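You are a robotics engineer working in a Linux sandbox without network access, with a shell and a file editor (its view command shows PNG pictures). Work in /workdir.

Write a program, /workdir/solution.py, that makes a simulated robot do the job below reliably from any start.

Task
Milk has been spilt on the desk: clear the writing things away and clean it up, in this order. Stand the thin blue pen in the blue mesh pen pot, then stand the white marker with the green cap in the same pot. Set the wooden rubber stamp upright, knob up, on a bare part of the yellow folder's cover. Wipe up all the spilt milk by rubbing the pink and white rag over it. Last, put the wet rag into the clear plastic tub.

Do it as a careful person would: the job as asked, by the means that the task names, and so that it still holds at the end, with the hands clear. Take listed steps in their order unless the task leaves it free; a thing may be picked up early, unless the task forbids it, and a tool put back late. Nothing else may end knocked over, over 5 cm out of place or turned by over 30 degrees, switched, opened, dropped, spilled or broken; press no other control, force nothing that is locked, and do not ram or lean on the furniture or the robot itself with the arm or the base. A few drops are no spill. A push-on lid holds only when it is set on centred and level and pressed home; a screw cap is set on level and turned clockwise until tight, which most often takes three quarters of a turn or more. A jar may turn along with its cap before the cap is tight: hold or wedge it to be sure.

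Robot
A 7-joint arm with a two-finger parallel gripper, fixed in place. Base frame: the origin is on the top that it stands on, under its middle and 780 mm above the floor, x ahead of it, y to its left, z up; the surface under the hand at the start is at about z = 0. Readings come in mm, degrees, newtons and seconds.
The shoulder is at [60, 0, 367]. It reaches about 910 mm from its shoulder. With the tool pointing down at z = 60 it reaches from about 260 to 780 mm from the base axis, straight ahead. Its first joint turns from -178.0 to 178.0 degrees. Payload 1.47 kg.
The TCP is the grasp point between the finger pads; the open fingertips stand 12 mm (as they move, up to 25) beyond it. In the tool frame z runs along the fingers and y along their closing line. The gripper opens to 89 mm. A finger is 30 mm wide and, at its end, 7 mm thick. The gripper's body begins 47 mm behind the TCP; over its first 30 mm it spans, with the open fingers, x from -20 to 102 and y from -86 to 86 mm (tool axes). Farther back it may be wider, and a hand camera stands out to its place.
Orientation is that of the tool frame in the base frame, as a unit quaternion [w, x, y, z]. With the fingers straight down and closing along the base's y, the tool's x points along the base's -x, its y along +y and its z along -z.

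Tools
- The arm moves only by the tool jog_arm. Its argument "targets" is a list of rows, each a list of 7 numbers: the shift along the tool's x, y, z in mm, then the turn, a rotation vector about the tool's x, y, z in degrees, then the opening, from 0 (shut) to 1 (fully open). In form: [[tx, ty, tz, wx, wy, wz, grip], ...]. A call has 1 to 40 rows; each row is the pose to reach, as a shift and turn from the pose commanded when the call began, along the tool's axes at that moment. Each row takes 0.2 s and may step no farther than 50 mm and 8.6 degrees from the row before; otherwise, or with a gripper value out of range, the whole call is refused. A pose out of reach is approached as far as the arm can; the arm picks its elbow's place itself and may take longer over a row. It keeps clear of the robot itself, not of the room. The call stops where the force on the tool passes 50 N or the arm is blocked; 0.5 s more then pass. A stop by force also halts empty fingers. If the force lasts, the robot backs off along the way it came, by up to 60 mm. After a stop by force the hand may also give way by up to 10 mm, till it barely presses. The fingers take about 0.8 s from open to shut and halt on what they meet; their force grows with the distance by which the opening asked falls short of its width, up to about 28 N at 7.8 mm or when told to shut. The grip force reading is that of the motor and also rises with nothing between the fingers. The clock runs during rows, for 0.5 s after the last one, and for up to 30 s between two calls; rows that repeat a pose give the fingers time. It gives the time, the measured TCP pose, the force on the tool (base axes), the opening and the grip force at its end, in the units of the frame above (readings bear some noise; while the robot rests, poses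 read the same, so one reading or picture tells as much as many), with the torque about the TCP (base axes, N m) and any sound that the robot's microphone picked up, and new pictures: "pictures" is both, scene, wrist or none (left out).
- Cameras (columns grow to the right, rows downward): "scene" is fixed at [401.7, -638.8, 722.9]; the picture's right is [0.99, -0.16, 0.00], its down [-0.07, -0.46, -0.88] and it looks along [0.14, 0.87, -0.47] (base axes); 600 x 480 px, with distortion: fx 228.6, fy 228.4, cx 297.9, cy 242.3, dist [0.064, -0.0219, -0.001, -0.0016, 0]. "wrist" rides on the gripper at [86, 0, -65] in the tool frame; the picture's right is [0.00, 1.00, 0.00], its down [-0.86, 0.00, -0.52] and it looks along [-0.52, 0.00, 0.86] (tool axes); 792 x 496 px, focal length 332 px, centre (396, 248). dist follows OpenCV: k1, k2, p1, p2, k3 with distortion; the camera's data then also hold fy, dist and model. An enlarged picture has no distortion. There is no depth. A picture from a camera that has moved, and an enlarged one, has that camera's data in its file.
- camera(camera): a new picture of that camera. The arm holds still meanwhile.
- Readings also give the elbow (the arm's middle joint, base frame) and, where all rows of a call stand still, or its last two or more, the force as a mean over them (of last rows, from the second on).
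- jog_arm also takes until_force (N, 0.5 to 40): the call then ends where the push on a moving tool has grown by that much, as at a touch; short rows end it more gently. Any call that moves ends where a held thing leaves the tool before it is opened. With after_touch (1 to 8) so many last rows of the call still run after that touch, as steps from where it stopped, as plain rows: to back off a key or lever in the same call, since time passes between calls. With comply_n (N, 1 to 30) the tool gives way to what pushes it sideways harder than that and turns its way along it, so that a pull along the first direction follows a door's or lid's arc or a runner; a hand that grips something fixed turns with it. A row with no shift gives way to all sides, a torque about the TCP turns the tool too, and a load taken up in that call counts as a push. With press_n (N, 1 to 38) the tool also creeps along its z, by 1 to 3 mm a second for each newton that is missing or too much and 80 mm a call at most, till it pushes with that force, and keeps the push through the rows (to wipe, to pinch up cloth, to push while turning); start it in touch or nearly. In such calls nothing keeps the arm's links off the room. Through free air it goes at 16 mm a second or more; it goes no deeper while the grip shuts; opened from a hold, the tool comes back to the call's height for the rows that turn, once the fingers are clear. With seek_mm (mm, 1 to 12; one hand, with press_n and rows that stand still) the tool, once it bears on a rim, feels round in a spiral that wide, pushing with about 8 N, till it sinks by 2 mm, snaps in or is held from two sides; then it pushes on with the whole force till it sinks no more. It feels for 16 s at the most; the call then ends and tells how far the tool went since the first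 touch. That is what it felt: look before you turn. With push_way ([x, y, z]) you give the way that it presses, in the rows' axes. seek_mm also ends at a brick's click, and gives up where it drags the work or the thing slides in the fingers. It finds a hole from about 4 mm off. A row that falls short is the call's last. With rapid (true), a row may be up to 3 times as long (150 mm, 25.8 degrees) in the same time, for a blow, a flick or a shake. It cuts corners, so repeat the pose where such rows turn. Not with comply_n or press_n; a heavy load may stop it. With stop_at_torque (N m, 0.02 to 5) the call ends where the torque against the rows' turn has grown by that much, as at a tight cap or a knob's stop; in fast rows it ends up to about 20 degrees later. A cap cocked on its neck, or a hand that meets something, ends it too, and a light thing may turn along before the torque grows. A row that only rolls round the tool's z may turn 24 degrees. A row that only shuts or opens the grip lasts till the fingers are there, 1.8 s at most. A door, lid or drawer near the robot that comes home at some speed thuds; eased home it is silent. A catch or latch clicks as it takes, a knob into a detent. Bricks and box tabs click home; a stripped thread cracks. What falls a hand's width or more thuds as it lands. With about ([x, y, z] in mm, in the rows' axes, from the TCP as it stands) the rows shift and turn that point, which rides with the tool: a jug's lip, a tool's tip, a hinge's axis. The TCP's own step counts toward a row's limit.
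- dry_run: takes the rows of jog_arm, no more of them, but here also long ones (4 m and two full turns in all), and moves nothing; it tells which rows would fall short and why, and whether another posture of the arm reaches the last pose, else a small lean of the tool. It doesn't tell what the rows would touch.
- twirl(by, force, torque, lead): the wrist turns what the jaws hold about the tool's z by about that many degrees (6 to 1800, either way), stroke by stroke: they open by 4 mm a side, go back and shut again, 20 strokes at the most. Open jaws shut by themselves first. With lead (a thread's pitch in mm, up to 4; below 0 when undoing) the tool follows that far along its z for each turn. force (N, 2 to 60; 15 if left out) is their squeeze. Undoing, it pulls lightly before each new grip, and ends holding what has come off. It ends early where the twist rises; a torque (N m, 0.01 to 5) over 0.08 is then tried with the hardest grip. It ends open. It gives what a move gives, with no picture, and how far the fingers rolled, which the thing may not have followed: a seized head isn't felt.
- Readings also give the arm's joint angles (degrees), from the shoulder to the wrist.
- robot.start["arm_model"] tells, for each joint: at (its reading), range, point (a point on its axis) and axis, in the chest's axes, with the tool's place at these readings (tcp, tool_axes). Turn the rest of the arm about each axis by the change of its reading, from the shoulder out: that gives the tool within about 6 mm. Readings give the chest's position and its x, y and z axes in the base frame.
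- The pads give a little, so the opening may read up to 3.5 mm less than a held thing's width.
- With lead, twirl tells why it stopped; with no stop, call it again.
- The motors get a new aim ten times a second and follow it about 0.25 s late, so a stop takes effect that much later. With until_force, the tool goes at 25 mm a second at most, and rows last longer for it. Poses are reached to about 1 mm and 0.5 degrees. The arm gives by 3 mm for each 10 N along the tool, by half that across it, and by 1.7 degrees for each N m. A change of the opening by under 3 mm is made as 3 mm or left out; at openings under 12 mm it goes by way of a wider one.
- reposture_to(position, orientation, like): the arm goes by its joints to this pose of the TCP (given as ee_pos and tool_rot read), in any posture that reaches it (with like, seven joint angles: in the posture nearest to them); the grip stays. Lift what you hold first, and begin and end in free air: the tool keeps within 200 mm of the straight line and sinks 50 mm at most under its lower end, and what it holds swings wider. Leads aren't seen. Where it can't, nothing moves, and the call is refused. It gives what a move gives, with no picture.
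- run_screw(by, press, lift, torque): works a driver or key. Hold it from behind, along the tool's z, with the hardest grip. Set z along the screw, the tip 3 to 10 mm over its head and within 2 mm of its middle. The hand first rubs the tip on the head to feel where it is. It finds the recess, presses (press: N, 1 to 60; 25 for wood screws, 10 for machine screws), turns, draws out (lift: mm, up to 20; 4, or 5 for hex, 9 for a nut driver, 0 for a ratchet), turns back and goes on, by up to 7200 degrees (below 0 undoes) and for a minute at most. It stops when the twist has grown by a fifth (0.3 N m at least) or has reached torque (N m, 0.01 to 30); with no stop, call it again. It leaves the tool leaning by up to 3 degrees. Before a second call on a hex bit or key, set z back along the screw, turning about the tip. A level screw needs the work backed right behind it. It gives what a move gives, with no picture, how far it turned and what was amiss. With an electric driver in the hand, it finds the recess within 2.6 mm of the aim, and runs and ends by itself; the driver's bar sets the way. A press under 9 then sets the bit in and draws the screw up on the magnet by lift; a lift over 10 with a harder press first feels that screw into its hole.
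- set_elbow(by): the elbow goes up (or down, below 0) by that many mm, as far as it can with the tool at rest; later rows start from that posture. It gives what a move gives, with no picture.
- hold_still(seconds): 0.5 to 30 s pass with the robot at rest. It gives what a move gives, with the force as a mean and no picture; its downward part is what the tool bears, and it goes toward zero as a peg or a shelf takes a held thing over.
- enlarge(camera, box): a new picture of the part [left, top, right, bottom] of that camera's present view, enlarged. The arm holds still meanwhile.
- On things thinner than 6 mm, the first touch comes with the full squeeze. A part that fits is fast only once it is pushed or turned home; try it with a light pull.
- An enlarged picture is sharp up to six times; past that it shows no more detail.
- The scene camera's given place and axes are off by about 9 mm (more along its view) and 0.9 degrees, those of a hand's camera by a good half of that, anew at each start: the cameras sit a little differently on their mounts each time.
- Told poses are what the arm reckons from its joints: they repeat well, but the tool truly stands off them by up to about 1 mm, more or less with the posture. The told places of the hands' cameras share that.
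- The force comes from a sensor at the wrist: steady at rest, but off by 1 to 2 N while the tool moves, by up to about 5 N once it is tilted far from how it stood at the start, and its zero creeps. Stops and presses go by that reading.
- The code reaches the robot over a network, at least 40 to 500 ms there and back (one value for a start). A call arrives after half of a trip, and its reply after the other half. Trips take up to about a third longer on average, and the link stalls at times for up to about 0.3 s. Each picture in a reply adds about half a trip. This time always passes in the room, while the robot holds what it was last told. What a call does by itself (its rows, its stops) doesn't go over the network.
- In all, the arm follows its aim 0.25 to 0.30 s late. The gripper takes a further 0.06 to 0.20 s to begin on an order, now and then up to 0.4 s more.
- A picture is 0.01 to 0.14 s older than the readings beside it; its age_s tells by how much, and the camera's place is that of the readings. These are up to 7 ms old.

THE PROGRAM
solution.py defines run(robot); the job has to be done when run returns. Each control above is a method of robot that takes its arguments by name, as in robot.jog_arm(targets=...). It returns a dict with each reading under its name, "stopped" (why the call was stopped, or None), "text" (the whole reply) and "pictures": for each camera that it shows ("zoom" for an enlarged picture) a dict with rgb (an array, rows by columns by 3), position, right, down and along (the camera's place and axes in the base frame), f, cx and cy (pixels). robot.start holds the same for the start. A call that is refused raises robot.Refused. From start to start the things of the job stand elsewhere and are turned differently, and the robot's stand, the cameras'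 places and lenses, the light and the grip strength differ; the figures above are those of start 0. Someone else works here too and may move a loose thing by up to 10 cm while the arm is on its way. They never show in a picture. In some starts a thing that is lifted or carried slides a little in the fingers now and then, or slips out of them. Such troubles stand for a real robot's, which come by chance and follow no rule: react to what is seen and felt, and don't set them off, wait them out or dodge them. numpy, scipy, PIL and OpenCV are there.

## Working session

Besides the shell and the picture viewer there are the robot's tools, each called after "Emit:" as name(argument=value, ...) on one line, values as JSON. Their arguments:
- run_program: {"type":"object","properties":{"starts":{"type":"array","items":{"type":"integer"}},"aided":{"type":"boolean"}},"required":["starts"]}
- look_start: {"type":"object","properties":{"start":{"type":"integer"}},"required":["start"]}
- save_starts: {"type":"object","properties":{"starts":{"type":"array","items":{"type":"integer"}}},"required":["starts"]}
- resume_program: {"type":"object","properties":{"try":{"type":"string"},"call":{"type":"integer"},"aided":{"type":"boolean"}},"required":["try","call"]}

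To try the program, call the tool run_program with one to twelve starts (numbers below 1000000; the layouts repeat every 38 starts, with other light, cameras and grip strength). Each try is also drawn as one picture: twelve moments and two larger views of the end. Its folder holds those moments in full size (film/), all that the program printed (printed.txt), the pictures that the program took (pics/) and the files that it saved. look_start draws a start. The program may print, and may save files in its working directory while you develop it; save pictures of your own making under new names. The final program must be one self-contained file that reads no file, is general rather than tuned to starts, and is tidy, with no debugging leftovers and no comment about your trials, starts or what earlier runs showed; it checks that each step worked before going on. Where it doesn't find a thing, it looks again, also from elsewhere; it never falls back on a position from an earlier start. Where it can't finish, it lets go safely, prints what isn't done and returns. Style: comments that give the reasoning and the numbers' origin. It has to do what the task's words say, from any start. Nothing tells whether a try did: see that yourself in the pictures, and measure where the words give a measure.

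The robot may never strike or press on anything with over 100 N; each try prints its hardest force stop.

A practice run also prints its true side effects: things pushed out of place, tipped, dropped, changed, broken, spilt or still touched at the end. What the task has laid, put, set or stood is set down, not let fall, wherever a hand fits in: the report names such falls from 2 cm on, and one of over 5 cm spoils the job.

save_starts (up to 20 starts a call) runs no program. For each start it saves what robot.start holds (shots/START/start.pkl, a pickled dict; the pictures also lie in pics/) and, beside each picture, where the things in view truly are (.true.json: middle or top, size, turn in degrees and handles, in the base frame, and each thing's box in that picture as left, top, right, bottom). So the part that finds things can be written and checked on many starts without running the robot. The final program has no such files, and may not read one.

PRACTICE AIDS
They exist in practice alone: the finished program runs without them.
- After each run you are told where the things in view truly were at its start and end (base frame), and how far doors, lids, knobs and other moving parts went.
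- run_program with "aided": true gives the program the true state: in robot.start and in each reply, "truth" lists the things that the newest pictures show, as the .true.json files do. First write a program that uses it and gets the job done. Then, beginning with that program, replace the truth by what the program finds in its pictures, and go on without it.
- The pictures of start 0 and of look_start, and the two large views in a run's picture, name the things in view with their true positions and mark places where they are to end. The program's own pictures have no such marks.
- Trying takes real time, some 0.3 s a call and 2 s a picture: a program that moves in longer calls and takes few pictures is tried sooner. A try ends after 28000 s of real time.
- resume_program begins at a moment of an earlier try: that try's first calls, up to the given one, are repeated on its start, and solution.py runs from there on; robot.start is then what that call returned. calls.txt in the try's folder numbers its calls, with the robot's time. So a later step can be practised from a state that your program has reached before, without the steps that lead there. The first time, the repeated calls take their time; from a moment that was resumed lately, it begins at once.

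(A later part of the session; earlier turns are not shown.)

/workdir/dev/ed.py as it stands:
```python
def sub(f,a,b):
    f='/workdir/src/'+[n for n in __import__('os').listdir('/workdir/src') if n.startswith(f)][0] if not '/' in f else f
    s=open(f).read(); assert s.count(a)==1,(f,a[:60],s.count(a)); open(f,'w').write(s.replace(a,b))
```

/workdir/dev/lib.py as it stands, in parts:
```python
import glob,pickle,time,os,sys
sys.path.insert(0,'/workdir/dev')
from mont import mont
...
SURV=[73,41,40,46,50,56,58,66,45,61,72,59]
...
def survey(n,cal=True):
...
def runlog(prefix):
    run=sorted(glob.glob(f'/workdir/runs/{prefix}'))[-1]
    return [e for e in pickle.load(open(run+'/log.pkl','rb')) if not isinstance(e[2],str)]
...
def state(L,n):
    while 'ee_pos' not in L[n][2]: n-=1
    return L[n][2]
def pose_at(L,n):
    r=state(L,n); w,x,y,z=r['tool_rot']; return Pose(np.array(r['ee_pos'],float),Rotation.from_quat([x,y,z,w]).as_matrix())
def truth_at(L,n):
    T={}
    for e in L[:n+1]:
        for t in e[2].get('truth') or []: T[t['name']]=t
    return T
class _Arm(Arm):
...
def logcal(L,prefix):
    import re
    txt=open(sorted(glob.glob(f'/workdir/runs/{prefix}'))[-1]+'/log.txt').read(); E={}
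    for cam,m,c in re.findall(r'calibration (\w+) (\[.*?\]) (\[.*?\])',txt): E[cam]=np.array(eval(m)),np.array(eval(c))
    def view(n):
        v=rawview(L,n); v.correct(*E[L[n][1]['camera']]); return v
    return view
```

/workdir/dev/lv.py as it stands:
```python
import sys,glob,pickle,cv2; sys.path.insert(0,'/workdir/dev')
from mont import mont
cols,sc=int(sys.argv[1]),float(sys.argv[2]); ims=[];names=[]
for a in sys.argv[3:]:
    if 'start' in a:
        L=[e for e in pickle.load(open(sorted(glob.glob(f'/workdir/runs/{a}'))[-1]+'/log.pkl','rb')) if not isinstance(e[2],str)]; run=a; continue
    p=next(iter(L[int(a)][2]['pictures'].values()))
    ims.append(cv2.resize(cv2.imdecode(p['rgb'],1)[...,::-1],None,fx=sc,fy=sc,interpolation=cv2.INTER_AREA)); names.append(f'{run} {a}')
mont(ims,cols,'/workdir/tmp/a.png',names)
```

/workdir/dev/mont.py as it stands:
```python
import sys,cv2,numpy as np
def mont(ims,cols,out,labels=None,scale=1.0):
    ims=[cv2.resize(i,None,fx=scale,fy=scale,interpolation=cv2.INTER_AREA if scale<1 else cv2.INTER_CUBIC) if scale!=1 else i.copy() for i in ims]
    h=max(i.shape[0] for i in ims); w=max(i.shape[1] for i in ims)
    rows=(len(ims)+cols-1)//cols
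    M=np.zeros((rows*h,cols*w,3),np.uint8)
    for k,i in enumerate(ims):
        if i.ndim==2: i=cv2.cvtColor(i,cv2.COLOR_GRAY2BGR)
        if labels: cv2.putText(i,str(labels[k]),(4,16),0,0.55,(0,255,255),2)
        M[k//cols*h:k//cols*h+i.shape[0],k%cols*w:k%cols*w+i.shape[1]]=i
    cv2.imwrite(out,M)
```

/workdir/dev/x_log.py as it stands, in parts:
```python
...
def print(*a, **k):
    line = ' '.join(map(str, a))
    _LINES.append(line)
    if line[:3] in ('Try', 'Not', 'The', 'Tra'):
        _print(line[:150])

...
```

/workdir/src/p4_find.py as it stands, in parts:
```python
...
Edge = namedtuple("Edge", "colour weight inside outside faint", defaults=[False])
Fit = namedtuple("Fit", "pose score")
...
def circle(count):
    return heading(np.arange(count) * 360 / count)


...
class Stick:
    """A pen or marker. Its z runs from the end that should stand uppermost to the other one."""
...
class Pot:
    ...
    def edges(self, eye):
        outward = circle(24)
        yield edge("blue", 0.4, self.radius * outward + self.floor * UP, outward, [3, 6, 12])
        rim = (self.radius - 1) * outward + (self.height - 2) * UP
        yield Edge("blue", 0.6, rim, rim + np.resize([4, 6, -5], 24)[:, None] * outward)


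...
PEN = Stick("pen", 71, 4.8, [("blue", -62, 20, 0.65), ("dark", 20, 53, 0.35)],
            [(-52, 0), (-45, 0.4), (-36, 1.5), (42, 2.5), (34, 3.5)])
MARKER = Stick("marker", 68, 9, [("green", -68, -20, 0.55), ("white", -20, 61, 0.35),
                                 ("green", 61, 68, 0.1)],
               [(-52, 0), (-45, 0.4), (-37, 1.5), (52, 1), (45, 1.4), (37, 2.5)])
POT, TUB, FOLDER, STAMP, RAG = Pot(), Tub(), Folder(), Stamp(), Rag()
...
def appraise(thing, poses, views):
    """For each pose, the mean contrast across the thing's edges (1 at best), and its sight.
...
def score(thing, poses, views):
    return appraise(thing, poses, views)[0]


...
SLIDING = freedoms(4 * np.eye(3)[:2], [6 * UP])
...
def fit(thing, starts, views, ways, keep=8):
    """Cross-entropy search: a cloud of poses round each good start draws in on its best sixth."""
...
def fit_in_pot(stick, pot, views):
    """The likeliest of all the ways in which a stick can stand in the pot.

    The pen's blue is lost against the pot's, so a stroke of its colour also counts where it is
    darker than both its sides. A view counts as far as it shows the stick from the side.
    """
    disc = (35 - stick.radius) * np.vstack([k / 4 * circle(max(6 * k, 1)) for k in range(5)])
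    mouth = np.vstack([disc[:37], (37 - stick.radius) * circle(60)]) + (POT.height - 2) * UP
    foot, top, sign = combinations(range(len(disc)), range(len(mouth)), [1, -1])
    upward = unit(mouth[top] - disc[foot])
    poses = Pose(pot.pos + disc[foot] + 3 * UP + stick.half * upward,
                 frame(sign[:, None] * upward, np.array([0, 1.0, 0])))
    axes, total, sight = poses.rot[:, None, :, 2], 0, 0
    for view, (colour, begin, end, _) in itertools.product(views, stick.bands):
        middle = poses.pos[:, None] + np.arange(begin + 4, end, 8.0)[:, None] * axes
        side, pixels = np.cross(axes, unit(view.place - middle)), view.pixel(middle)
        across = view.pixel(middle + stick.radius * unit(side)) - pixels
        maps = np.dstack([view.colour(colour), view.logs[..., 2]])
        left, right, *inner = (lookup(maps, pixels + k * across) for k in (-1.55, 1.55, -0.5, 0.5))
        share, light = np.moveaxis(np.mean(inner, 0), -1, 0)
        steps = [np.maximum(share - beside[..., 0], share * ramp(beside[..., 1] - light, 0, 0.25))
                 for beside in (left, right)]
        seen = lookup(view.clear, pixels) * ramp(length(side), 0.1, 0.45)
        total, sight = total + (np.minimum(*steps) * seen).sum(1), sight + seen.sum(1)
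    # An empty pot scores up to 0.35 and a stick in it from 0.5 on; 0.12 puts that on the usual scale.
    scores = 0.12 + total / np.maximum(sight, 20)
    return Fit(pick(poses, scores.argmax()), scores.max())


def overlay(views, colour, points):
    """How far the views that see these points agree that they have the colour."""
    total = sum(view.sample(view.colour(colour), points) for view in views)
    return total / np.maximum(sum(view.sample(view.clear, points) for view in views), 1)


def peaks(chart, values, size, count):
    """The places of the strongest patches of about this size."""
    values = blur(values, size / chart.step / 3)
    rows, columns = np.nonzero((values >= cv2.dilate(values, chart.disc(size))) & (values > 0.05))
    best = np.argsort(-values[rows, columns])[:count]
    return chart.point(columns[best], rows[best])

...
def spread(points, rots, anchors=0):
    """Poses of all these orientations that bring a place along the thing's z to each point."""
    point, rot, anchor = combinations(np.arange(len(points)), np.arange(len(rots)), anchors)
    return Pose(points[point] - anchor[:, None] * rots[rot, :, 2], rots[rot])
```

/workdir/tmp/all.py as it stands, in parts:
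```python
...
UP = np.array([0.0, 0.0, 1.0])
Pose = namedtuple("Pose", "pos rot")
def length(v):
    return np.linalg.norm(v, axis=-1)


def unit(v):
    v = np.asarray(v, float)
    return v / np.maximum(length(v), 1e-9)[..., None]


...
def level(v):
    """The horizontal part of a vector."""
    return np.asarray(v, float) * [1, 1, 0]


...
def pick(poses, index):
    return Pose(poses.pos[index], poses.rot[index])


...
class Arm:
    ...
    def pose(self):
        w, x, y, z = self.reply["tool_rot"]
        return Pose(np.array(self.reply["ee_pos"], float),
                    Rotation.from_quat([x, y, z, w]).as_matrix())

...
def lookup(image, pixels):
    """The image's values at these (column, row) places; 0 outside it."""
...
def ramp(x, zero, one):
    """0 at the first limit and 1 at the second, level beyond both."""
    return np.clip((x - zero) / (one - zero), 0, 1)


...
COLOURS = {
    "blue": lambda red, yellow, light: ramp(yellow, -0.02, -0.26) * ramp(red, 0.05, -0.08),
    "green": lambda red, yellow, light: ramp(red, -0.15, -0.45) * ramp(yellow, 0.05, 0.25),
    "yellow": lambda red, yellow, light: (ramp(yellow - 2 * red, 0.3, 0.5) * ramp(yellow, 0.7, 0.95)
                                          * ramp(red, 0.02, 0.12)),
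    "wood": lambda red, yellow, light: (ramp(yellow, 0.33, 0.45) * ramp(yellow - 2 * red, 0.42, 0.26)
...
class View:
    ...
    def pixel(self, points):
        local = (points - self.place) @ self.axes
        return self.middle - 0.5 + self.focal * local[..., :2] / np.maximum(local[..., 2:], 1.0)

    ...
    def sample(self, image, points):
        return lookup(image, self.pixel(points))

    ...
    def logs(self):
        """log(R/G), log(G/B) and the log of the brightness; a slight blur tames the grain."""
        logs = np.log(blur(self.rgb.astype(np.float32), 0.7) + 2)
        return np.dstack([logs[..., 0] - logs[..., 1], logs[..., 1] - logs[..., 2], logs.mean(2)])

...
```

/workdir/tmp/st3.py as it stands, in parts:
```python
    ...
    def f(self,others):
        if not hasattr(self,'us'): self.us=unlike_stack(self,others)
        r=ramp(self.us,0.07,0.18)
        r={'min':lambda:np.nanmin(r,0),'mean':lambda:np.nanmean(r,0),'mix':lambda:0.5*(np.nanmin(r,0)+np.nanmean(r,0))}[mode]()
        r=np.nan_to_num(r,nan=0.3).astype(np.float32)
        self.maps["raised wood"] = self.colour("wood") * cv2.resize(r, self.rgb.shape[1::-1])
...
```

Emit:
run_program(starts=[0,41,47], aided=true)

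```text
start 0: the program ran to its end; ended at 275 s after 182 calls; force stops 0; side effects: none; picture: runs/013_start0/film.png
truly, at the start (base frame, mm): pen middle [765.0, -99.0, 5.0], turned -153.0 degrees; pen pot middle [550.0, -91.0, 49.0], turned -139.0 degrees; marker pen middle [677.0, 70.0, 9.0], turned 126.0 degrees; rubber stamp middle [406.0, -73.0, 39.0], turned -75.0 degrees; yellow folder middle [603.0, 370.0, 25.0], turned 6.0 degrees; pink rag middle [867.0, 219.0, 8.0], its own corners [[801.0, 137.0, 1.0], [923.0, 185.0, 1.0], [942.0, 296.0, 5.0], [790.0, 297.0, 1.0]], 46% lying open; clear tub middle [505.0, 77.0, 30.0], turned -17.0 degrees
truly, at the end (base frame, mm): pen middle [548.0, -119.0, 75.0], turned -81.0 degrees; pen pot middle [550.0, -91.0, 49.0], turned -139.0 degrees; marker pen middle [231.0, 46.0, 10.0], turned -30.0 degrees; rubber stamp middle [406.0, -73.0, 39.0], turned -75.0 degrees; yellow folder middle [603.0, 370.0, 25.0], turned 6.0 degrees; pink rag middle [867.0, 219.0, 8.0], its own corners [[801.0, 137.0, 1.0], [923.0, 185.0, 1.0], [942.0, 296.0, 5.0], [790.0, 297.0, 1.0]], 46% lying open; clear tub middle [505.0, 77.0, 30.0], turned -17.0 degrees; near power lead middle [296.0, 236.0, 6.0]; crumpled plastic bag middle [312.0, 246.0, 4.0], its own corners [[209.0, 159.0, 7.0], [398.0, 169.0, 0.0], [416.0, 330.0, 1.0], [216.0, 328.0, 0.0]], 80% lying open; near lead plug middle [317.0, 259.0, 20.0], turned 125.0 degrees; near lead connector middle [282.0, 304.0, 9.0], turned -84.0 degrees; small bubble wrap scrap middle [255.0, 315.0, 18.0], its own corners [[240.0, 261.0, 10.0], [308.0, 296.0, 29.0], [269.0, 368.0, 7.0], [202.0, 331.0, 3.0]], 95% lying open; near video lead plug middle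 [369.0, 337.0, 8.0], turned -98.0 degrees; large bubble wrap middle [111.0, 333.0, 25.0], its own corners [[-3.0, 180.0, 62.0], [177.0, 154.0, 40.0], [246.0, 481.0, 50.0], [28.0, 514.0, 58.0]], 86% lying open; far video lead plug middle [217.0, 365.0, 7.0], turned 68.0 degrees; video lead middle [496.0, 307.0, 4.0]
truly, parts that move: computer power button slides from 0 (shut) to 2 (open) mm: -0 at the start, -0 to -0 on the way, -0 at the end; lower blue folder cover turns from 0 (shut) to 178 (open) degrees: -0 at the start, -0 to -0 on the way, -0 at the end; upper blue folder cover turns from 0 (shut) to 178 (open) degrees: -0 at the start, -0 to -0 on the way, -0 at the end; yellow folder cover turns from 0 (shut) to 178 (open) degrees: -0 at the start, -0 to -0 on the way, -0 at the end
Trying again: the pot is no longer where it was
Trying again: the pot is no longer where it was
Trying again: the pot is no longer where it was
Not done: stand the marker in the pot; set the stamp on the folder; wipe up the milk; put the rag into the tub

start 41: the program ran to its end; ended at 281 s after 179 calls; force stops 0; side effects: none; picture: runs/013_start41/film.png
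truly, at the start (base frame, mm): pen middle [455.0, -582.0, 5.0], turned 124.0 degrees; pen pot middle [405.0, -429.0, 49.0], turned -155.0 degrees; marker pen middle [477.0, -357.0, 9.0], turned -22.0 degrees; rubber stamp middle [81.0, -177.0, 39.0], turned -45.0 degrees; yellow folder middle [653.0, -129.0, 25.0], turned -39.0 degrees; pink rag middle [732.0, -422.0, 8.0], its own corners [[628.0, -434.0, 1.0], [748.0, -486.0, 1.0], [840.0, -421.0, 5.0], [733.0, -313.0, 1.0]], 46% lying open; clear tub middle [205.0, -266.0, 30.0], turned -69.0 degrees; top paper sheet middle [583.0, -104.0, 26.0], its own corners [[440.0, -124.0, 14.0], [593.0, -247.0, 16.0], [725.0, -83.0, 37.0], [573.0, 40.0, 35.0]], 100% lying open; middle paper sheet middle [583.0, -102.0, 26.0], its own corners [[441.0, -127.0, 14.0], [597.0, -245.0, 17.0], [725.0, -77.0, 37.0], [569.0, 41.0, 35.0]], 100% lying open; bottom paper sheet middle [583.0, -105.0, 25.0], its own corners [[440.0, -120.0, 14.0], [588.0, -249.0, 15.0], [726.0, -90.0, 36.0], [579.0, 39.0, 35.0]], 100% lying open; video lead middle [533.0, -98.0, 4.0]; near lead plug middle [372.0, -6.0, 20.0], turned 80.0 degrees; near video lead plug middle [464.0, 13.0, 8.0], turned -143.0 degrees; far lead connector middle [495.0, -2.0, 9.0], turned -137.0 degrees; crumpled plastic bag middle [359.0, -11.0, 4.0], its own corners [[225.0, 0.0, 7.0], [365.0, -126.0, 0.0], [492.0, -26.0, 1.0], [350.0, 114.0, 0.0]], 80% lying open; near power lead middle [341.0, -7.0, 6.0]
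truly, at the end (base frame, mm): pen middle [399.0, -432.0, 63.0], turned -120.0 degrees; pen pot middle [405.0, -429.0, 49.0], turned -155.0 degrees; marker pen middle [410.0, -441.0, 66.0], turned 58.0 degrees; rubber stamp middle [81.0, -177.0, 39.0], turned -45.0 degrees; yellow folder middle [653.0, -129.0, 25.0], turned -39.0 degrees; pink rag middle [732.0, -422.0, 8.0], its own corners [[628.0, -434.0, 1.0], [748.0, -486.0, 1.0], [840.0, -421.0, 5.0], [733.0, -313.0, 1.0]], 46% lying open; clear tub middle [205.0, -266.0, 30.0], turned -69.0 degrees; lower blue folder cover middle [627.0, -168.0, 16.0], turned to -0.0 degrees (shut 0.0, open 178.0); lower blue folder middle [626.0, -169.0, 14.0], turned -41.0 degrees; video lead middle [533.0, -98.0, 4.0]; upper blue folder cover middle [633.0, -153.0, 21.0], turned to -0.0 degrees (shut 0.0, open 178.0); upper blue folder middle [632.0, -153.0, 19.0], turned -41.0 degrees; bottom paper sheet middle [583.0, -105.0, 25.0], its own corners [[440.0, -120.0, 14.0], [588.0, -249.0, 15.0], [726.0, -90.0, 36.0], [579.0, 39.0, 35.0]], 100% lying open; top paper sheet middle [583.0, -104.0, 26.0], its own corners [[440.0, -124.0, 14.0], [593.0, -247.0, 16.0], [725.0, -83.0, 37.0], [573.0, 40.0, 35.0]], 100% lying open; middle paper sheet middle [583.0, -102.0, 26.0], its own corners [[441.0, -127.0, 14.0], [597.0, -245.0, 17.0], [725.0, -77.0, 37.0], [569.0, 41.0, 35.0]], 100% lying open; yellow folder cover middle [653.0, -128.0, 27.0], turned to -0.0 degrees (shut 0.0, open 178.0)
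truly, parts that move: computer power button slides from 0 (shut) to 2 (open) mm: -0 at the start, -0 to -0 on the way, -0 at the end; lower blue folder cover turns from 0 (shut) to 178 (open) degrees: -0 at the start, -0 to -0 on the way, -0 at the end; upper blue folder cover turns from 0 (shut) to 178 (open) degrees: -0 at the start, -0 to -0 on the way, -0 at the end; yellow folder cover turns from 0 (shut) to 178 (open) degrees: -0 at the start, -0 to -0 on the way, -0 at the end
Trying again: the marker isn't seen where it belongs
Trying again: the marker is nowhere to be seen
Trying again: the marker is nowhere to be seen
Not done: stand the marker in the pot; set the stamp on the folder; wipe up the milk; put the rag into the tub

start 47: the program ran to its end; ended at 215 s after 122 calls; force stops 0; side effects: none; picture: runs/013_start47/film.png
truly, at the start (base frame, mm): pen middle [594.0, -110.0, 5.0], turned 6.0 degrees; pen pot middle [641.0, -20.0, 49.0], turned -39.0 degrees; marker pen middle [664.0, 125.0, 9.0], turned 142.0 degrees; rubber stamp middle [227.0, 82.0, 39.0], turned -101.0 degrees; yellow folder middle [603.0, 370.0, 25.0], turned 6.0 degrees; pink rag middle [867.0, 219.0, 8.0], its own corners [[801.0, 137.0, 1.0], [923.0, 185.0, 1.0], [942.0, 296.0, 5.0], [790.0, 297.0, 1.0]], 46% lying open; clear tub middle [500.0, 70.0, 30.0], turned 0.0 degrees
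truly, at the end (base frame, mm): pen middle [351.0, 54.0, 6.0], turned 61.0 degrees; pen pot middle [641.0, -20.0, 49.0], turned -39.0 degrees; marker pen middle [664.0, 125.0, 9.0], turned 142.0 degrees; rubber stamp middle [227.0, 82.0, 39.0], turned -101.0 degrees; yellow folder middle [603.0, 370.0, 25.0], turned 6.0 degrees; pink rag middle [867.0, 219.0, 8.0], its own corners [[801.0, 137.0, 1.0], [923.0, 185.0, 1.0], [942.0, 296.0, 5.0], [790.0, 297.0, 1.0]], 46% lying open; clear tub middle [500.0, 70.0, 30.0], turned 0.0 degrees; near power lead middle [296.0, 236.0, 6.0]; crumpled plastic bag middle [312.0, 246.0, 4.0], its own corners [[209.0, 159.0, 7.0], [398.0, 169.0, 0.0], [416.0, 330.0, 1.0], [216.0, 328.0, 0.0]], 80% lying open; near lead plug middle [317.0, 259.0, 20.0], turned 125.0 degrees; near lead connector middle [282.0, 304.0, 9.0], turned -84.0 degrees; small bubble wrap scrap middle [255.0, 315.0, 18.0], its own corners [[240.0, 261.0, 10.0], [308.0, 296.0, 29.0], [269.0, 368.0, 7.0], [202.0, 331.0, 3.0]], 95% lying open; video lead middle [496.0, 307.0, 4.0]; far lead connector middle [401.0, 349.0, 9.0], turned -92.0 degrees; far video lead plug middle [217.0, 365.0, 7.0], turned 68.0 degrees; large bubble wrap middle [111.0, 333.0, 25.0], its own corners [[-3.0, 180.0, 62.0], [177.0, 154.0, 40.0], [246.0, 481.0, 50.0], [28.0, 514.0, 58.0]], 86% lying open
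truly, parts that move: computer power button slides from 0 (shut) to 2 (open) mm: -0 at the start, -0 to -0 on the way, -0 at the end; lower blue folder cover turns from 0 (shut) to 178 (open) degrees: -0 at the start, -0 to -0 on the way, -0 at the end; upper blue folder cover turns from 0 (shut) to 178 (open) degrees: -0 at the start, -0 to -0 on the way, -0 at the end; yellow folder cover turns from 0 (shut) to 178 (open) degrees: -0 at the start, -0 to -0 on the way, -0 at the end
Trying again: the pot is no longer where it was
Trying again: the pot is no longer where it was
Trying again: the pot is no longer where it was
Not done: stand the pen in the pot; stand the marker in the pot; set the stamp on the folder; wipe up the milk; put the rag into the tub
```

```bash
cd /workdir && for s in 0 47; do echo "--- $s"; grep -B9 -m1 "Trying" runs/013_start$s/log.txt | cut -c1-170; grep -e "review pot" runs/013_start$s/log.txt | cut -c1-100; done; echo --- 41;  grep -B22 -m1 "Trying" runs/013_start41/log.txt | cut -c1-170 | grep -v review
```

```text
--- 0
   75 t115 hold_st  {'seconds': 0.5} [552.3 -94.5 242.7] F[ 0.1  0.  -0.1] w20.0  
      TRUTH marker pen [554.0, -76.0, 187.0] -> [553.0, -77.0, 73.0]
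   76 t120 jog_arm 23 {'until_force': 5} [551.8 -94.4 129. ] F[ 0.2  0.3 -0.3] w20.0  
   77 t122 jog_arm 16 {'until_force': 3.5} [552.  -95.3 128.1] F[0.  0.1 0.8] w20.0 stopped in row 5: the force on the tool changed by as much as was asked; the commanded
   78 t123 hold_st  {'seconds': 0.5} [552.  -95.3 128.1] F[0.  0.  0.7] w20.0  
   79 camera 
   80 enlarge 
      fit pot 2v 0.15 at [527.2 -50.   49. ] z[0.0, 0.0, 1.0] err [-22.8  41.    0. ] 0.0s
      review pot old 0.14 sight 0.75 [(0.16, 0.75), (0.0, 0.0)] MISSING 
Trying again: the pot is no longer where it was
      review pot old 0.64 sight 1.00 [(0.0, 0.0), (0.64, 1.0)]  
      review pot old 0.52 sight 0.81 [(0.0, 0.0), (0.58, 0.81)]  
      review pot old 0.64 sight 1.00 [(0.0, 0.0), (0.64, 1.0)]  
      review pot old 0.63 sight 1.03 [(-0.0, 0.03), (0.66, 1.0)]  
      review pot old 0.68 sight 0.92 [(0.15, 0.08), (0.64, 0.83)]  
      review pot old 0.68 sight 0.92 [(0.23, 0.5), (0.46, 0.42)]  
      review pot old 0.56 sight 0.57 [(0.13, 0.15), (0.46, 0.42)]  
      review pot old 0.55 sight 0.77 [(0.23, 0.5), (0.43, 0.27)]  
      review pot old 0.31 sight 0.70 [(-0.01, 0.12), (0.32, 0.58)]  CHANGED 2
      review pot old 0.14 sight 0.75 [(0.16, 0.75), (0.0, 0.0)] MISSING 
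      review pot old 0.47 sight 0.83 [(0.09, 0.15), (0.43, 0.69)]  
      review pot old 0.17 sight 0.77 [(0.18, 0.77), (0.0, 0.0)] MISSING 
      review pot old 0.55 sight 0.88 [(0.16, 0.15), (0.47, 0.73)]  
      review pot old 0.13 sight 0.76 [(0.13, 0.76), (0.0, 0.0)] MISSING 
      review pot old 0.00 sight 0.00 [(0.0, 0.0), (0.0, 0.0)]  
--- 47
   42 t72 hold_st  {'seconds': 0.5} [639.  -15.7 245. ] F[-1.   0.   0.5] w12.0  
      TRUTH pen [646.0, -34.0, 190.0] -> [647.0, -35.0, 75.0]
   43 t78 jog_arm 23 {'until_force': 5} [640.2 -16.3 129.8] F[-1.1 -0.3  1.2] w12.0  
   44 t80 jog_arm 16 {'until_force': 3.5} [639.9 -15.8 129.8] F[-0.8 -0.4  1.7] w12.0 stopped in row 5: the force on the tool changed by as much as was asked; the command
   45 t81 hold_st  {'seconds': 0.5} [639.8 -15.6 129.5] F[-1.  -0.2  1.6] w12.0  
   46 camera 
   47 enlarge 
      fit pot 2v 0.39 at [639.6 -18.8  49. ] z[0.0, 0.0, 1.0] err [-1.4  1.2  0. ] 0.0s
      review pot old 0.36 sight 1.57 [(0.04, 0.69), (0.6, 0.88)] MISSING 
Trying again: the pot is no longer where it was
      review pot old 0.60 sight 1.29 [(0.44, 0.62), (0.53, 0.67)]  
      review pot old 0.61 sight 1.06 [(0.29, 0.31), (0.62, 0.75)]  
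      review pot old 0.59 sight 1.31 [(0.43, 0.62), (0.53, 0.69)]  
      review pot old 0.56 sight 1.00 [(0.0, 0.0), (0.56, 1.0)]  
      review pot old 0.36 sight 1.57 [(0.04, 0.69), (0.6, 0.88)] MISSING 
      review pot old 0.59 sight 1.01 [(-0.01, 0.01), (0.6, 1.0)]  
      review pot old 0.37 sight 1.56 [(0.03, 0.68), (0.63, 0.88)] MISSING 
      review pot old 0.56 sight 1.00 [(0.0, 0.0), (0.56, 1.0)]  
      review pot old 0.37 sight 1.55 [(0.05, 0.67), (0.59, 0.88)] MISSING 
      review pot old 0.11 sight 0.21 [(0.15, 0.21), (0.0, 0.0)]  
--- 41
   94 camera 
   95 enlarge 
      fit pot 2v 0.45 at [ 404.9 -427.    49. ] z[0.0, 0.0, 1.0] err [-0.1  2.  -0. ] 0.0s
      fit tub 2v 0.39 at [ 238.8 -243.5   30. ] z[0.0, 0.0, 1.0] err [33.8 22.5  0. ] 0.1s
      fit stamp 2v 0.00 at [  79.  -177.7   39. ] z[0.0, 0.0, 1.0] err [-2.  -0.7 -0. ] 0.1s
      TRUTH pen [391.0, -447.0, 72.0] -> [399.0, -432.0, 63.0]
      TRUTH marker pen [413.0, -427.0, 71.0] -> [410.0, -441.0, 66.0]
   96 t158 jog_arm 1  [ 406.2 -414.1  126.7] F[0.  0.  0.6] w37.6  
   97 t160 jog_arm 5  [ 405.8 -414.   196.3] F[0.4 0.1 0.5] w37.6  
   98 t162 jog_arm 1  [ 405.9 -414.2  196.3] F[0.4 0.1 0.4] w88.7  
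   99 t164 repostu   [ 434.2 -360.6  252.1] F[-0.2  0.2  0. ] w88.7  
  100 camera 
  101 t166 repostu   [ 426.7 -446.6  262.9] F[-0.3  0.  -0.6] w88.7  
  102 camera 
  103 t168 repostu   [ 347.2 -410.1  251.8] F[ 0.2 -0.1  0.3] w88.7  
  104 camera 
      fit pot 3v 0.64 at [ 405.1 -428.3   49. ] z[0.0, 0.0, 1.0] err [ 0.1  0.7 -0. ] 0.1s
      fit marker 3v 0.44 at [ 412.3 -437.    67.1] z[-0.11, -0.31, 0.94] err [2.3 4.  1.1] 0.5s
Trying again: the marker isn't seen where it belongs
```

```bash
cd /workdir && python3 dev/lv.py 4 0.49 013_start0 79 80 013_start47 46 47 013_start41 94 100 102 104
```

```text
(no output)
```

View /workdir/tmp/a.png

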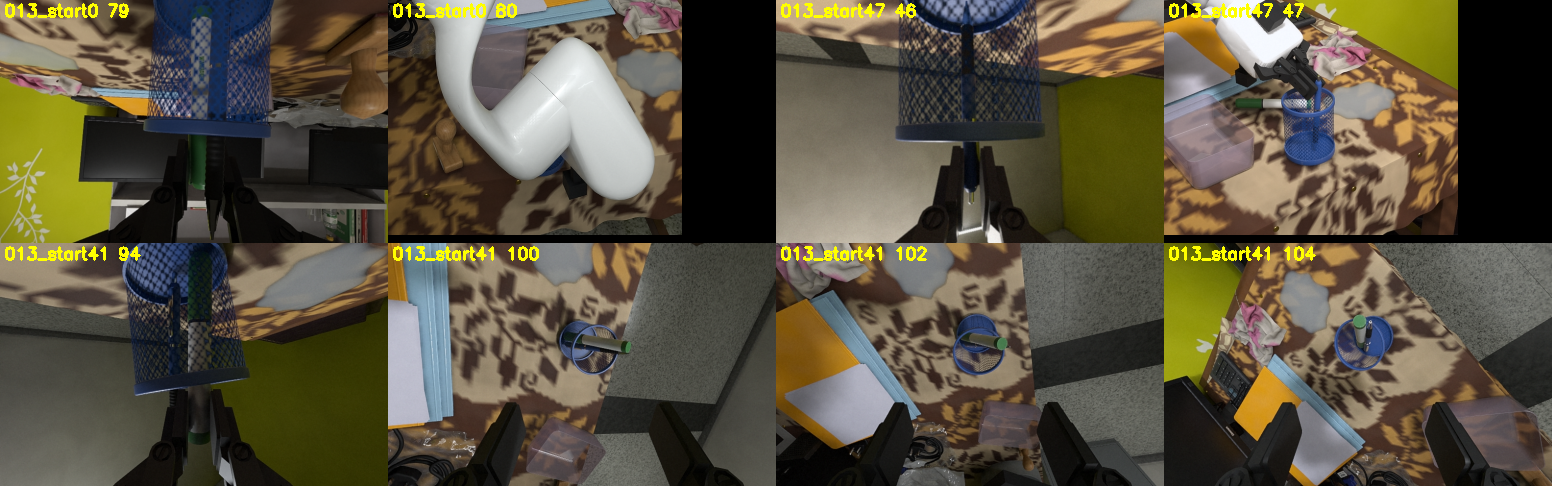

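```bash
cd /workdir && cat > tmp/t4.py <<'E'
import sys; sys.path.insert(0,'dev')
from lib import *
ims=[];names=[]
run='013_start41'
L=runlog(run); view=logcal(L,run)
cams=[i for i,e in enumerate(L) if e[0] in('camera','enlarge') and e[1]['camera']=='wrist' and i>=100]
T=truth_at(L,len(L)); pot=np.array(T['pen pot']['centre'])+20*UP
V=[view(n) for n in cams[:3]]; f=fit_in_pot(MARKER,Pose(level(pot),np.eye(3)),V)
for n in cams[:11]:
    v=view(n); c=v.pixel(pot); d=length(v.place-pot); h=int(85*v.focal/d)
    if v.sample(v.clear,pot[None])[0]<1: continue
    im=cv2.getRectSubPix(v.rgb,(2*h,2*h),tuple(map(float,c))); ims.append(cv2.resize(im,(300,300),interpolation=cv2.INTER_CUBIC)[...,::-1]); names.append(f'{run[-2:]} {n}')
    pts=f.pose.pos+np.outer([-50,-30,0,25,50],f.pose.rot[:,2]); lg=v.sample(v.logs,pts); lg[:,:2]-=v.cast; lg[:,2]-=np.percentile(v.logs[...,2],90); print(n,np.round(lg,2).tolist().__repr__().replace('0000','')[:0],' '.join('(%.2f %.2f %.1f)'%tuple(x) for x in lg))
mont(ims[:10],5,'/workdir/tmp/a.png',names)
E
python3 tmp/t4.py
```

```text
100  (-0.39 0.11 -1.7) (-0.46 0.51 -1.6) (0.06 0.25 -0.7) (0.04 0.21 -0.7) (0.00 0.29 -0.8)
102  (-0.30 0.68 -1.5) (0.05 0.33 -0.6) (0.04 0.28 -0.7) (0.01 0.23 -0.7) (-0.01 0.25 -0.7)
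104  (-0.15 0.27 -1.1) (0.00 0.09 -0.1) (0.01 0.13 -0.2) (0.05 0.22 -0.4) (-0.16 -0.35 -0.9)
107  (-0.45 0.14 -1.6) (-0.47 0.61 -1.5) (0.07 0.25 -0.6) (0.02 0.25 -0.6) (0.02 0.29 -0.7)
111  (-0.03 0.21 -0.6) (0.04 0.21 -0.4) (0.05 0.22 -0.5) (0.03 0.26 -0.5) (0.01 0.18 -0.4)
113  (-0.27 -0.00 -1.4) (-0.50 0.65 -1.6) (0.03 0.20 -0.6) (0.03 0.23 -0.7) (0.01 0.34 -0.8)
119  (-0.41 0.25 -1.7) (-0.18 -0.20 -0.3) (0.05 0.29 -0.7) (0.04 0.23 -0.7) (-0.00 0.31 -0.8)
121  (-0.30 0.56 -1.4) (0.04 0.50 -0.7) (0.06 0.30 -0.7) (0.04 0.26 -0.7) (0.01 0.22 -0.7)
```

View /workdir/tmp/a.png

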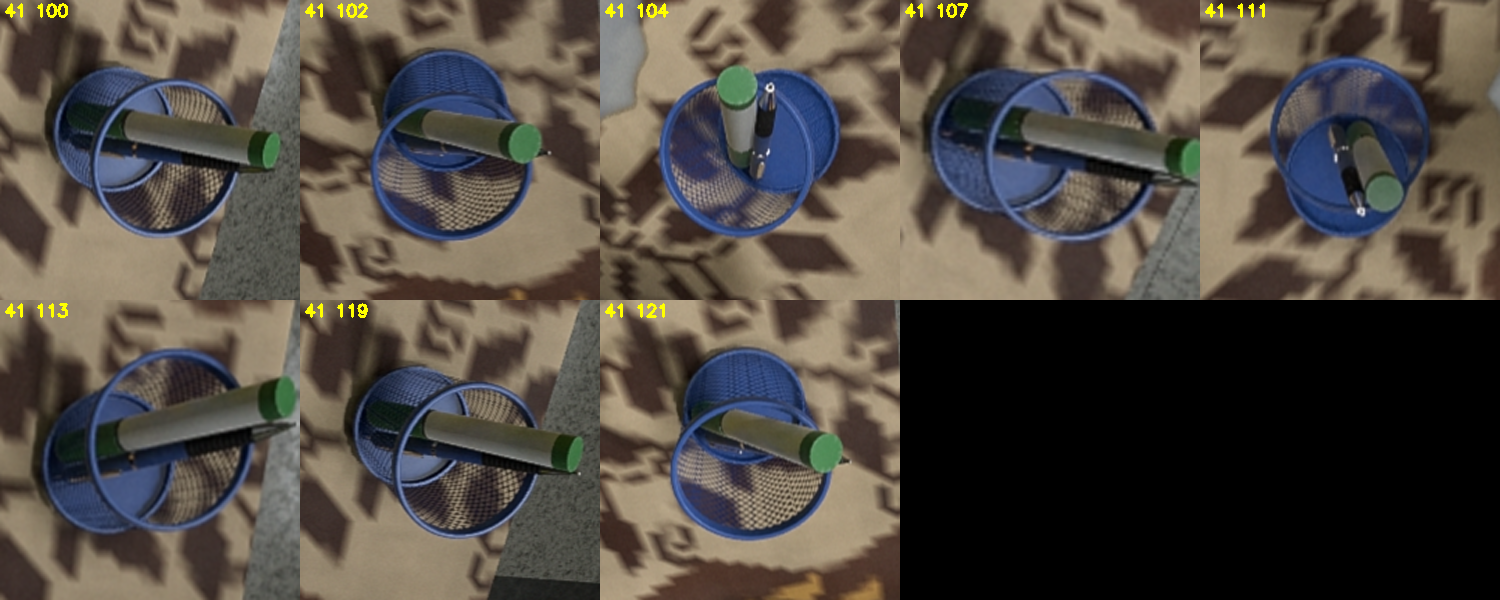

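```bash
cd /workdir && python3 - <<'E'
import sys; sys.path.insert(0,'/workdir/dev')
from ed import sub
sub('p4','''        rim = (self.radius - 1) * outward + (self.height - 2) * UP
        yield Edge("blue", 0.6, rim, rim + np.resize([4, 6, -5], 24)[:, None] * outward)
''','''        rim = (self.radius - 1) * outward + (self.height - 3) * UP
        across = unit(np.cross(np.cross(UP, outward), eye[:, None] - rim))
        yield Edge("blue", 0.6, rim, rim + np.resize([5, 7, -6], 24)[:, None] * across)
''')
s=open('/workdir/src/p4_find.py').read()
a=s.index('    axes, total, sight = poses.rot'); b=s.index('    return Fit(pick(poses, scores.argmax()), scores.max())\n\n\ndef overlay')
s=s[:a]+'''    # An empty pot scores up to 0.35 and a stick in it from 0.5 on; 0.12 puts that on the usual scale.
    scores, axes = 0.12, poses.rot[:, None, :, 2]
    for colour, begin, end, weight in stick.bands:
        middle = poses.pos[:, None] + np.arange(begin + 4, end, 8.0)[:, None] * axes
        total, sight = 0, 0
        for view in views:
            side, pixels = np.cross(axes, unit(view.place - middle)), view.pixel(middle)
            across = view.pixel(middle + stick.radius * unit(side)) - pixels
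            maps = np.dstack([view.colour(colour), view.logs[..., 2]])
            left, right, *inner = (lookup(maps, pixels + k * across) for k in (-1.55, 1.55, -0.5, 0.5))
            share, light = np.moveaxis(np.mean(inner, 0), -1, 0)
            steps = [np.maximum(share - beside[..., 0], share * ramp(beside[..., 1] - light, 0, 0.25))
                     for beside in (left, right)]
            seen = lookup(view.clear, pixels) * ramp(length(side), 0.1, 0.45)
            total, sight = total + (np.minimum(*steps) * seen).mean(1), sight + seen.mean(1)
        scores = scores + weight * total / np.maximum(sight, 1.3)
'''+s[b:]
open('/workdir/src/p4_find.py','w').write(s)
E
cat > tmp/t5.py <<'E'
import sys; sys.path.insert(0,'dev')
from lib import *
COLOURS['pale']=lambda red, yellow, light: (ramp(np.abs(red), 0.13, 0.07) * ramp(yellow, 0.42, 0.32)* ramp(yellow, -0.14, -0.06) * ramp(light, -1.3, -0.9))
for run in ('013_start0','013_start47','013_start41','012_start0','012_start43'):
    L=runlog(run); view=logcal(L,run)
    for n,e in enumerate(L):
        if e[0]=='camera' and e[1]['camera']=='wrist' and n+1<len(L) and L[n+1][0]=='enlarge':
            T=truth_at(L,n); pot=Pose(level(T['pen pot']['centre']),np.eye(3))
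            if length(level(pose_at(L,n).pos)-pot.pos)<60 and state(L,n)['gripper_width']<30:
                v=view(n); a=appraise(POT,pick(pot,None),[v]); f=fit(POT,spread(pot.pos+np.vstack([[0,0,0],20*circle(6),45*circle(12)]),np.eye(3)[None]),[v],SLIDING)
                off=score(POT,spread(pot.pos+45*circle(12),np.eye(3)[None]),[v]).max()
                print(run,n,'z%.0f'%pose_at(L,n).pos[2],'%.2f %.2f'%(a[0][0],a[1][0]),'fit %.2f'%f.score,(f.pose.pos-pot.pos)[:2],'off45 %.2f'%off)
run='013_start41';L=runlog(run); view=logcal(L,run); T=truth_at(L,len(L)); pot=Pose(level(T['pen pot']['centre']),np.eye(3))
M2=Stick("marker", 68, 9, [("green", -68, -20, 0.55), ("pale", -20, 61, 0.35),("green", 61, 68, 0.1)],[])
for ns in ([100,102,104],[107,111,113],[104,111,121],[102,113,119]):
    V=[view(n) for n in ns]; print(ns,[(round(f.score,2),np.round(f.pose.pos)) for f in (fit_in_pot(s,pot,V) for s in (MARKER,M2,PEN))])
for n in SURV[::3]:
    T,V=survey(n); pot=Pose(level(T['pen pot']['centre']),np.eye(3)); print(n,'pot %.2f'%score(POT,pick(pot,None),V)[0],[round(fit_in_pot(s,pot,V[2:5]).score,2) for s in (MARKER,M2,PEN)])
E
python3 tmp/t5.py; python3 tmp/t3.py | grep " 1 min"
```

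```text
013_start0 37 z235 0.01 0.03 fit 0.04 [  5.76 -46.91] off45 0.01
013_start0 44 z120 0.10 0.08 fit 0.24 [ 0.62 -1.3 ] off45 0.06
013_start0 72 z244 0.15 0.10 fit 0.25 [-1.06  5.67] off45 0.00
013_start0 79 z128 0.30 0.71 fit 0.40 [-5.18 11.71] off45 0.23
013_start0 103 z244 0.13 0.08 fit 0.21 [1.08 5.62] off45 0.00
013_start0 110 z128 0.27 0.71 fit 0.43 [-5.12 11.11] off45 0.16
013_start0 135 z244 0.14 0.09 fit 0.21 [-0.97  3.  ] off45 0.00
013_start0 142 z127 0.22 0.71 fit 0.35 [-8.16 15.05] off45 0.14
013_start47 39 z245 0.00 0.00 fit 0.13 [ 1.45 -4.01] off45 0.04
013_start47 46 z130 0.04 0.67 fit 0.38 [  4.57 -16.86] off45 0.14
013_start47 64 z244 0.00 0.00 fit 0.13 [-0.7  -4.24] off45 0.04
013_start47 71 z129 0.12 0.67 fit 0.41 [ -2.61 -18.45] off45 0.16
013_start47 88 z246 0.00 0.00 fit 0.11 [-3.41 -5.32] off45 0.04
013_start47 95 z128 0.17 0.69 fit 0.39 [ -2.01 -21.53] off45 0.20
013_start41 39 z234 0.00 0.00 fit 0.08 [-46.35 -17.36] off45 0.03
013_start41 46 z118 0.38 0.54 fit 0.51 [-2.3  -1.64] off45 0.07
013_start41 87 z243 0.28 0.23 fit 0.38 [-1.59 -3.89] off45 0.06
013_start41 94 z127 0.39 0.78 fit 0.44 [-2.27 -1.15] off45 0.25
012_start0 37 z235 0.00 0.04 fit 0.05 [ 2.84 17.85] off45 0.00
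012_start0 44 z119 0.38 0.23 fit 0.54 [-0.98  0.54] off45 0.08
012_start43 83 z245 -0.00 0.00 fit 0.04 [15.65 -5.33] off45 0.01
012_start43 90 z130 -0.01 0.04 fit 0.07 [-13.62  14.82] off45 0.01
[100, 102, 104] [(np.float64(0.45), array([ 398., -445.,   67.])), (np.float64(0.56), array([ 407., -442.,   65.])), (np.float64(0.54), array([ 403., -428.,   67.]))]
[107, 111, 113] [(np.float64(0.54), array([ 405., -450.,   68.])), (np.float64(0.66), array([ 405., -450.,   68.])), (np.float64(0.73), array([ 397., -429.,   74.]))]
[104, 111, 121] [(np.float64(0.44), array([ 410., -441.,   63.])), (np.float64(0.51), array([ 410., -441.,   63.])), (np.float64(0.47), array([ 410., -425.,   69.]))]
[102, 113, 119] [(np.float64(0.48), array([ 410., -441.,   63.])), (np.float64(0.6), array([ 410., -441.,   63.])), (np.float64(0.56), array([ 398., -431.,   66.]))]
73 pot 0.61 [np.float64(0.2), np.float64(0.23), np.float64(0.36)]
46 pot 0.69 [np.float64(0.21), np.float64(0.22), np.float64(0.34)]
58 pot 0.72 [np.float64(0.23), np.float64(0.23), np.float64(0.34)]
61 pot 0.72 [np.float64(0.2), np.float64(0.21), np.float64(0.33)]
012_start0 1 min [0.65 2.53 0.23 0.11] max [0.77 8.32 0.24 0.21]
012_start41 1 min [0.74 5.75 0.22 0.18] max [0.74 5.75 0.22 0.18]
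012_start39 1 min [0.71 2.71 0.2  0.17] max [0.74 6.19 0.3  0.19]
012_start43 1 min [0.6  1.94 0.22 0.17] max [0.67 2.72 0.27 0.24]
```

```bash
cd /workdir && cat > tmp/t6.py <<'E'
import sys; sys.path.insert(0,'dev')
from lib import *
ims=[]
for run,n in (('013_start0',79),('013_start47',46),('013_start41',94),('013_start41',46)):
    L=runlog(run); view=logcal(L,run); v=view(n); T=truth_at(L,n); pot=level(T['pen pot']['centre'])
    im=np.clip(v.rgb*1.6,0,255).astype(np.uint8)[...,::-1].copy()
    for r,z,c in ((41,98,(0,0,255)),(41,91,(0,255,255)),(40,2,(0,255,0))):
        for p in v.pixel(pot+r*circle(36)+z*UP): cv2.circle(im,tuple(np.round(p).astype(int)),2,c,-1)
    b=cv2.cvtColor((v.colour('blue')*255).astype(np.uint8),cv2.COLOR_GRAY2BGR)
    ims+= [im[:420,200:600],b[:420,200:600]]; print(v.place-pot)
mont(ims[::2]+ims[1::2],4,'/workdir/tmp/a.png',['']*8)
E
python3 tmp/t6.py
```

```text
[  19.23 -110.59   98.24]
[-34.48  92.01  96.13]
[  3.64 122.02  99.77]
[55.89 74.71 60.86]
```

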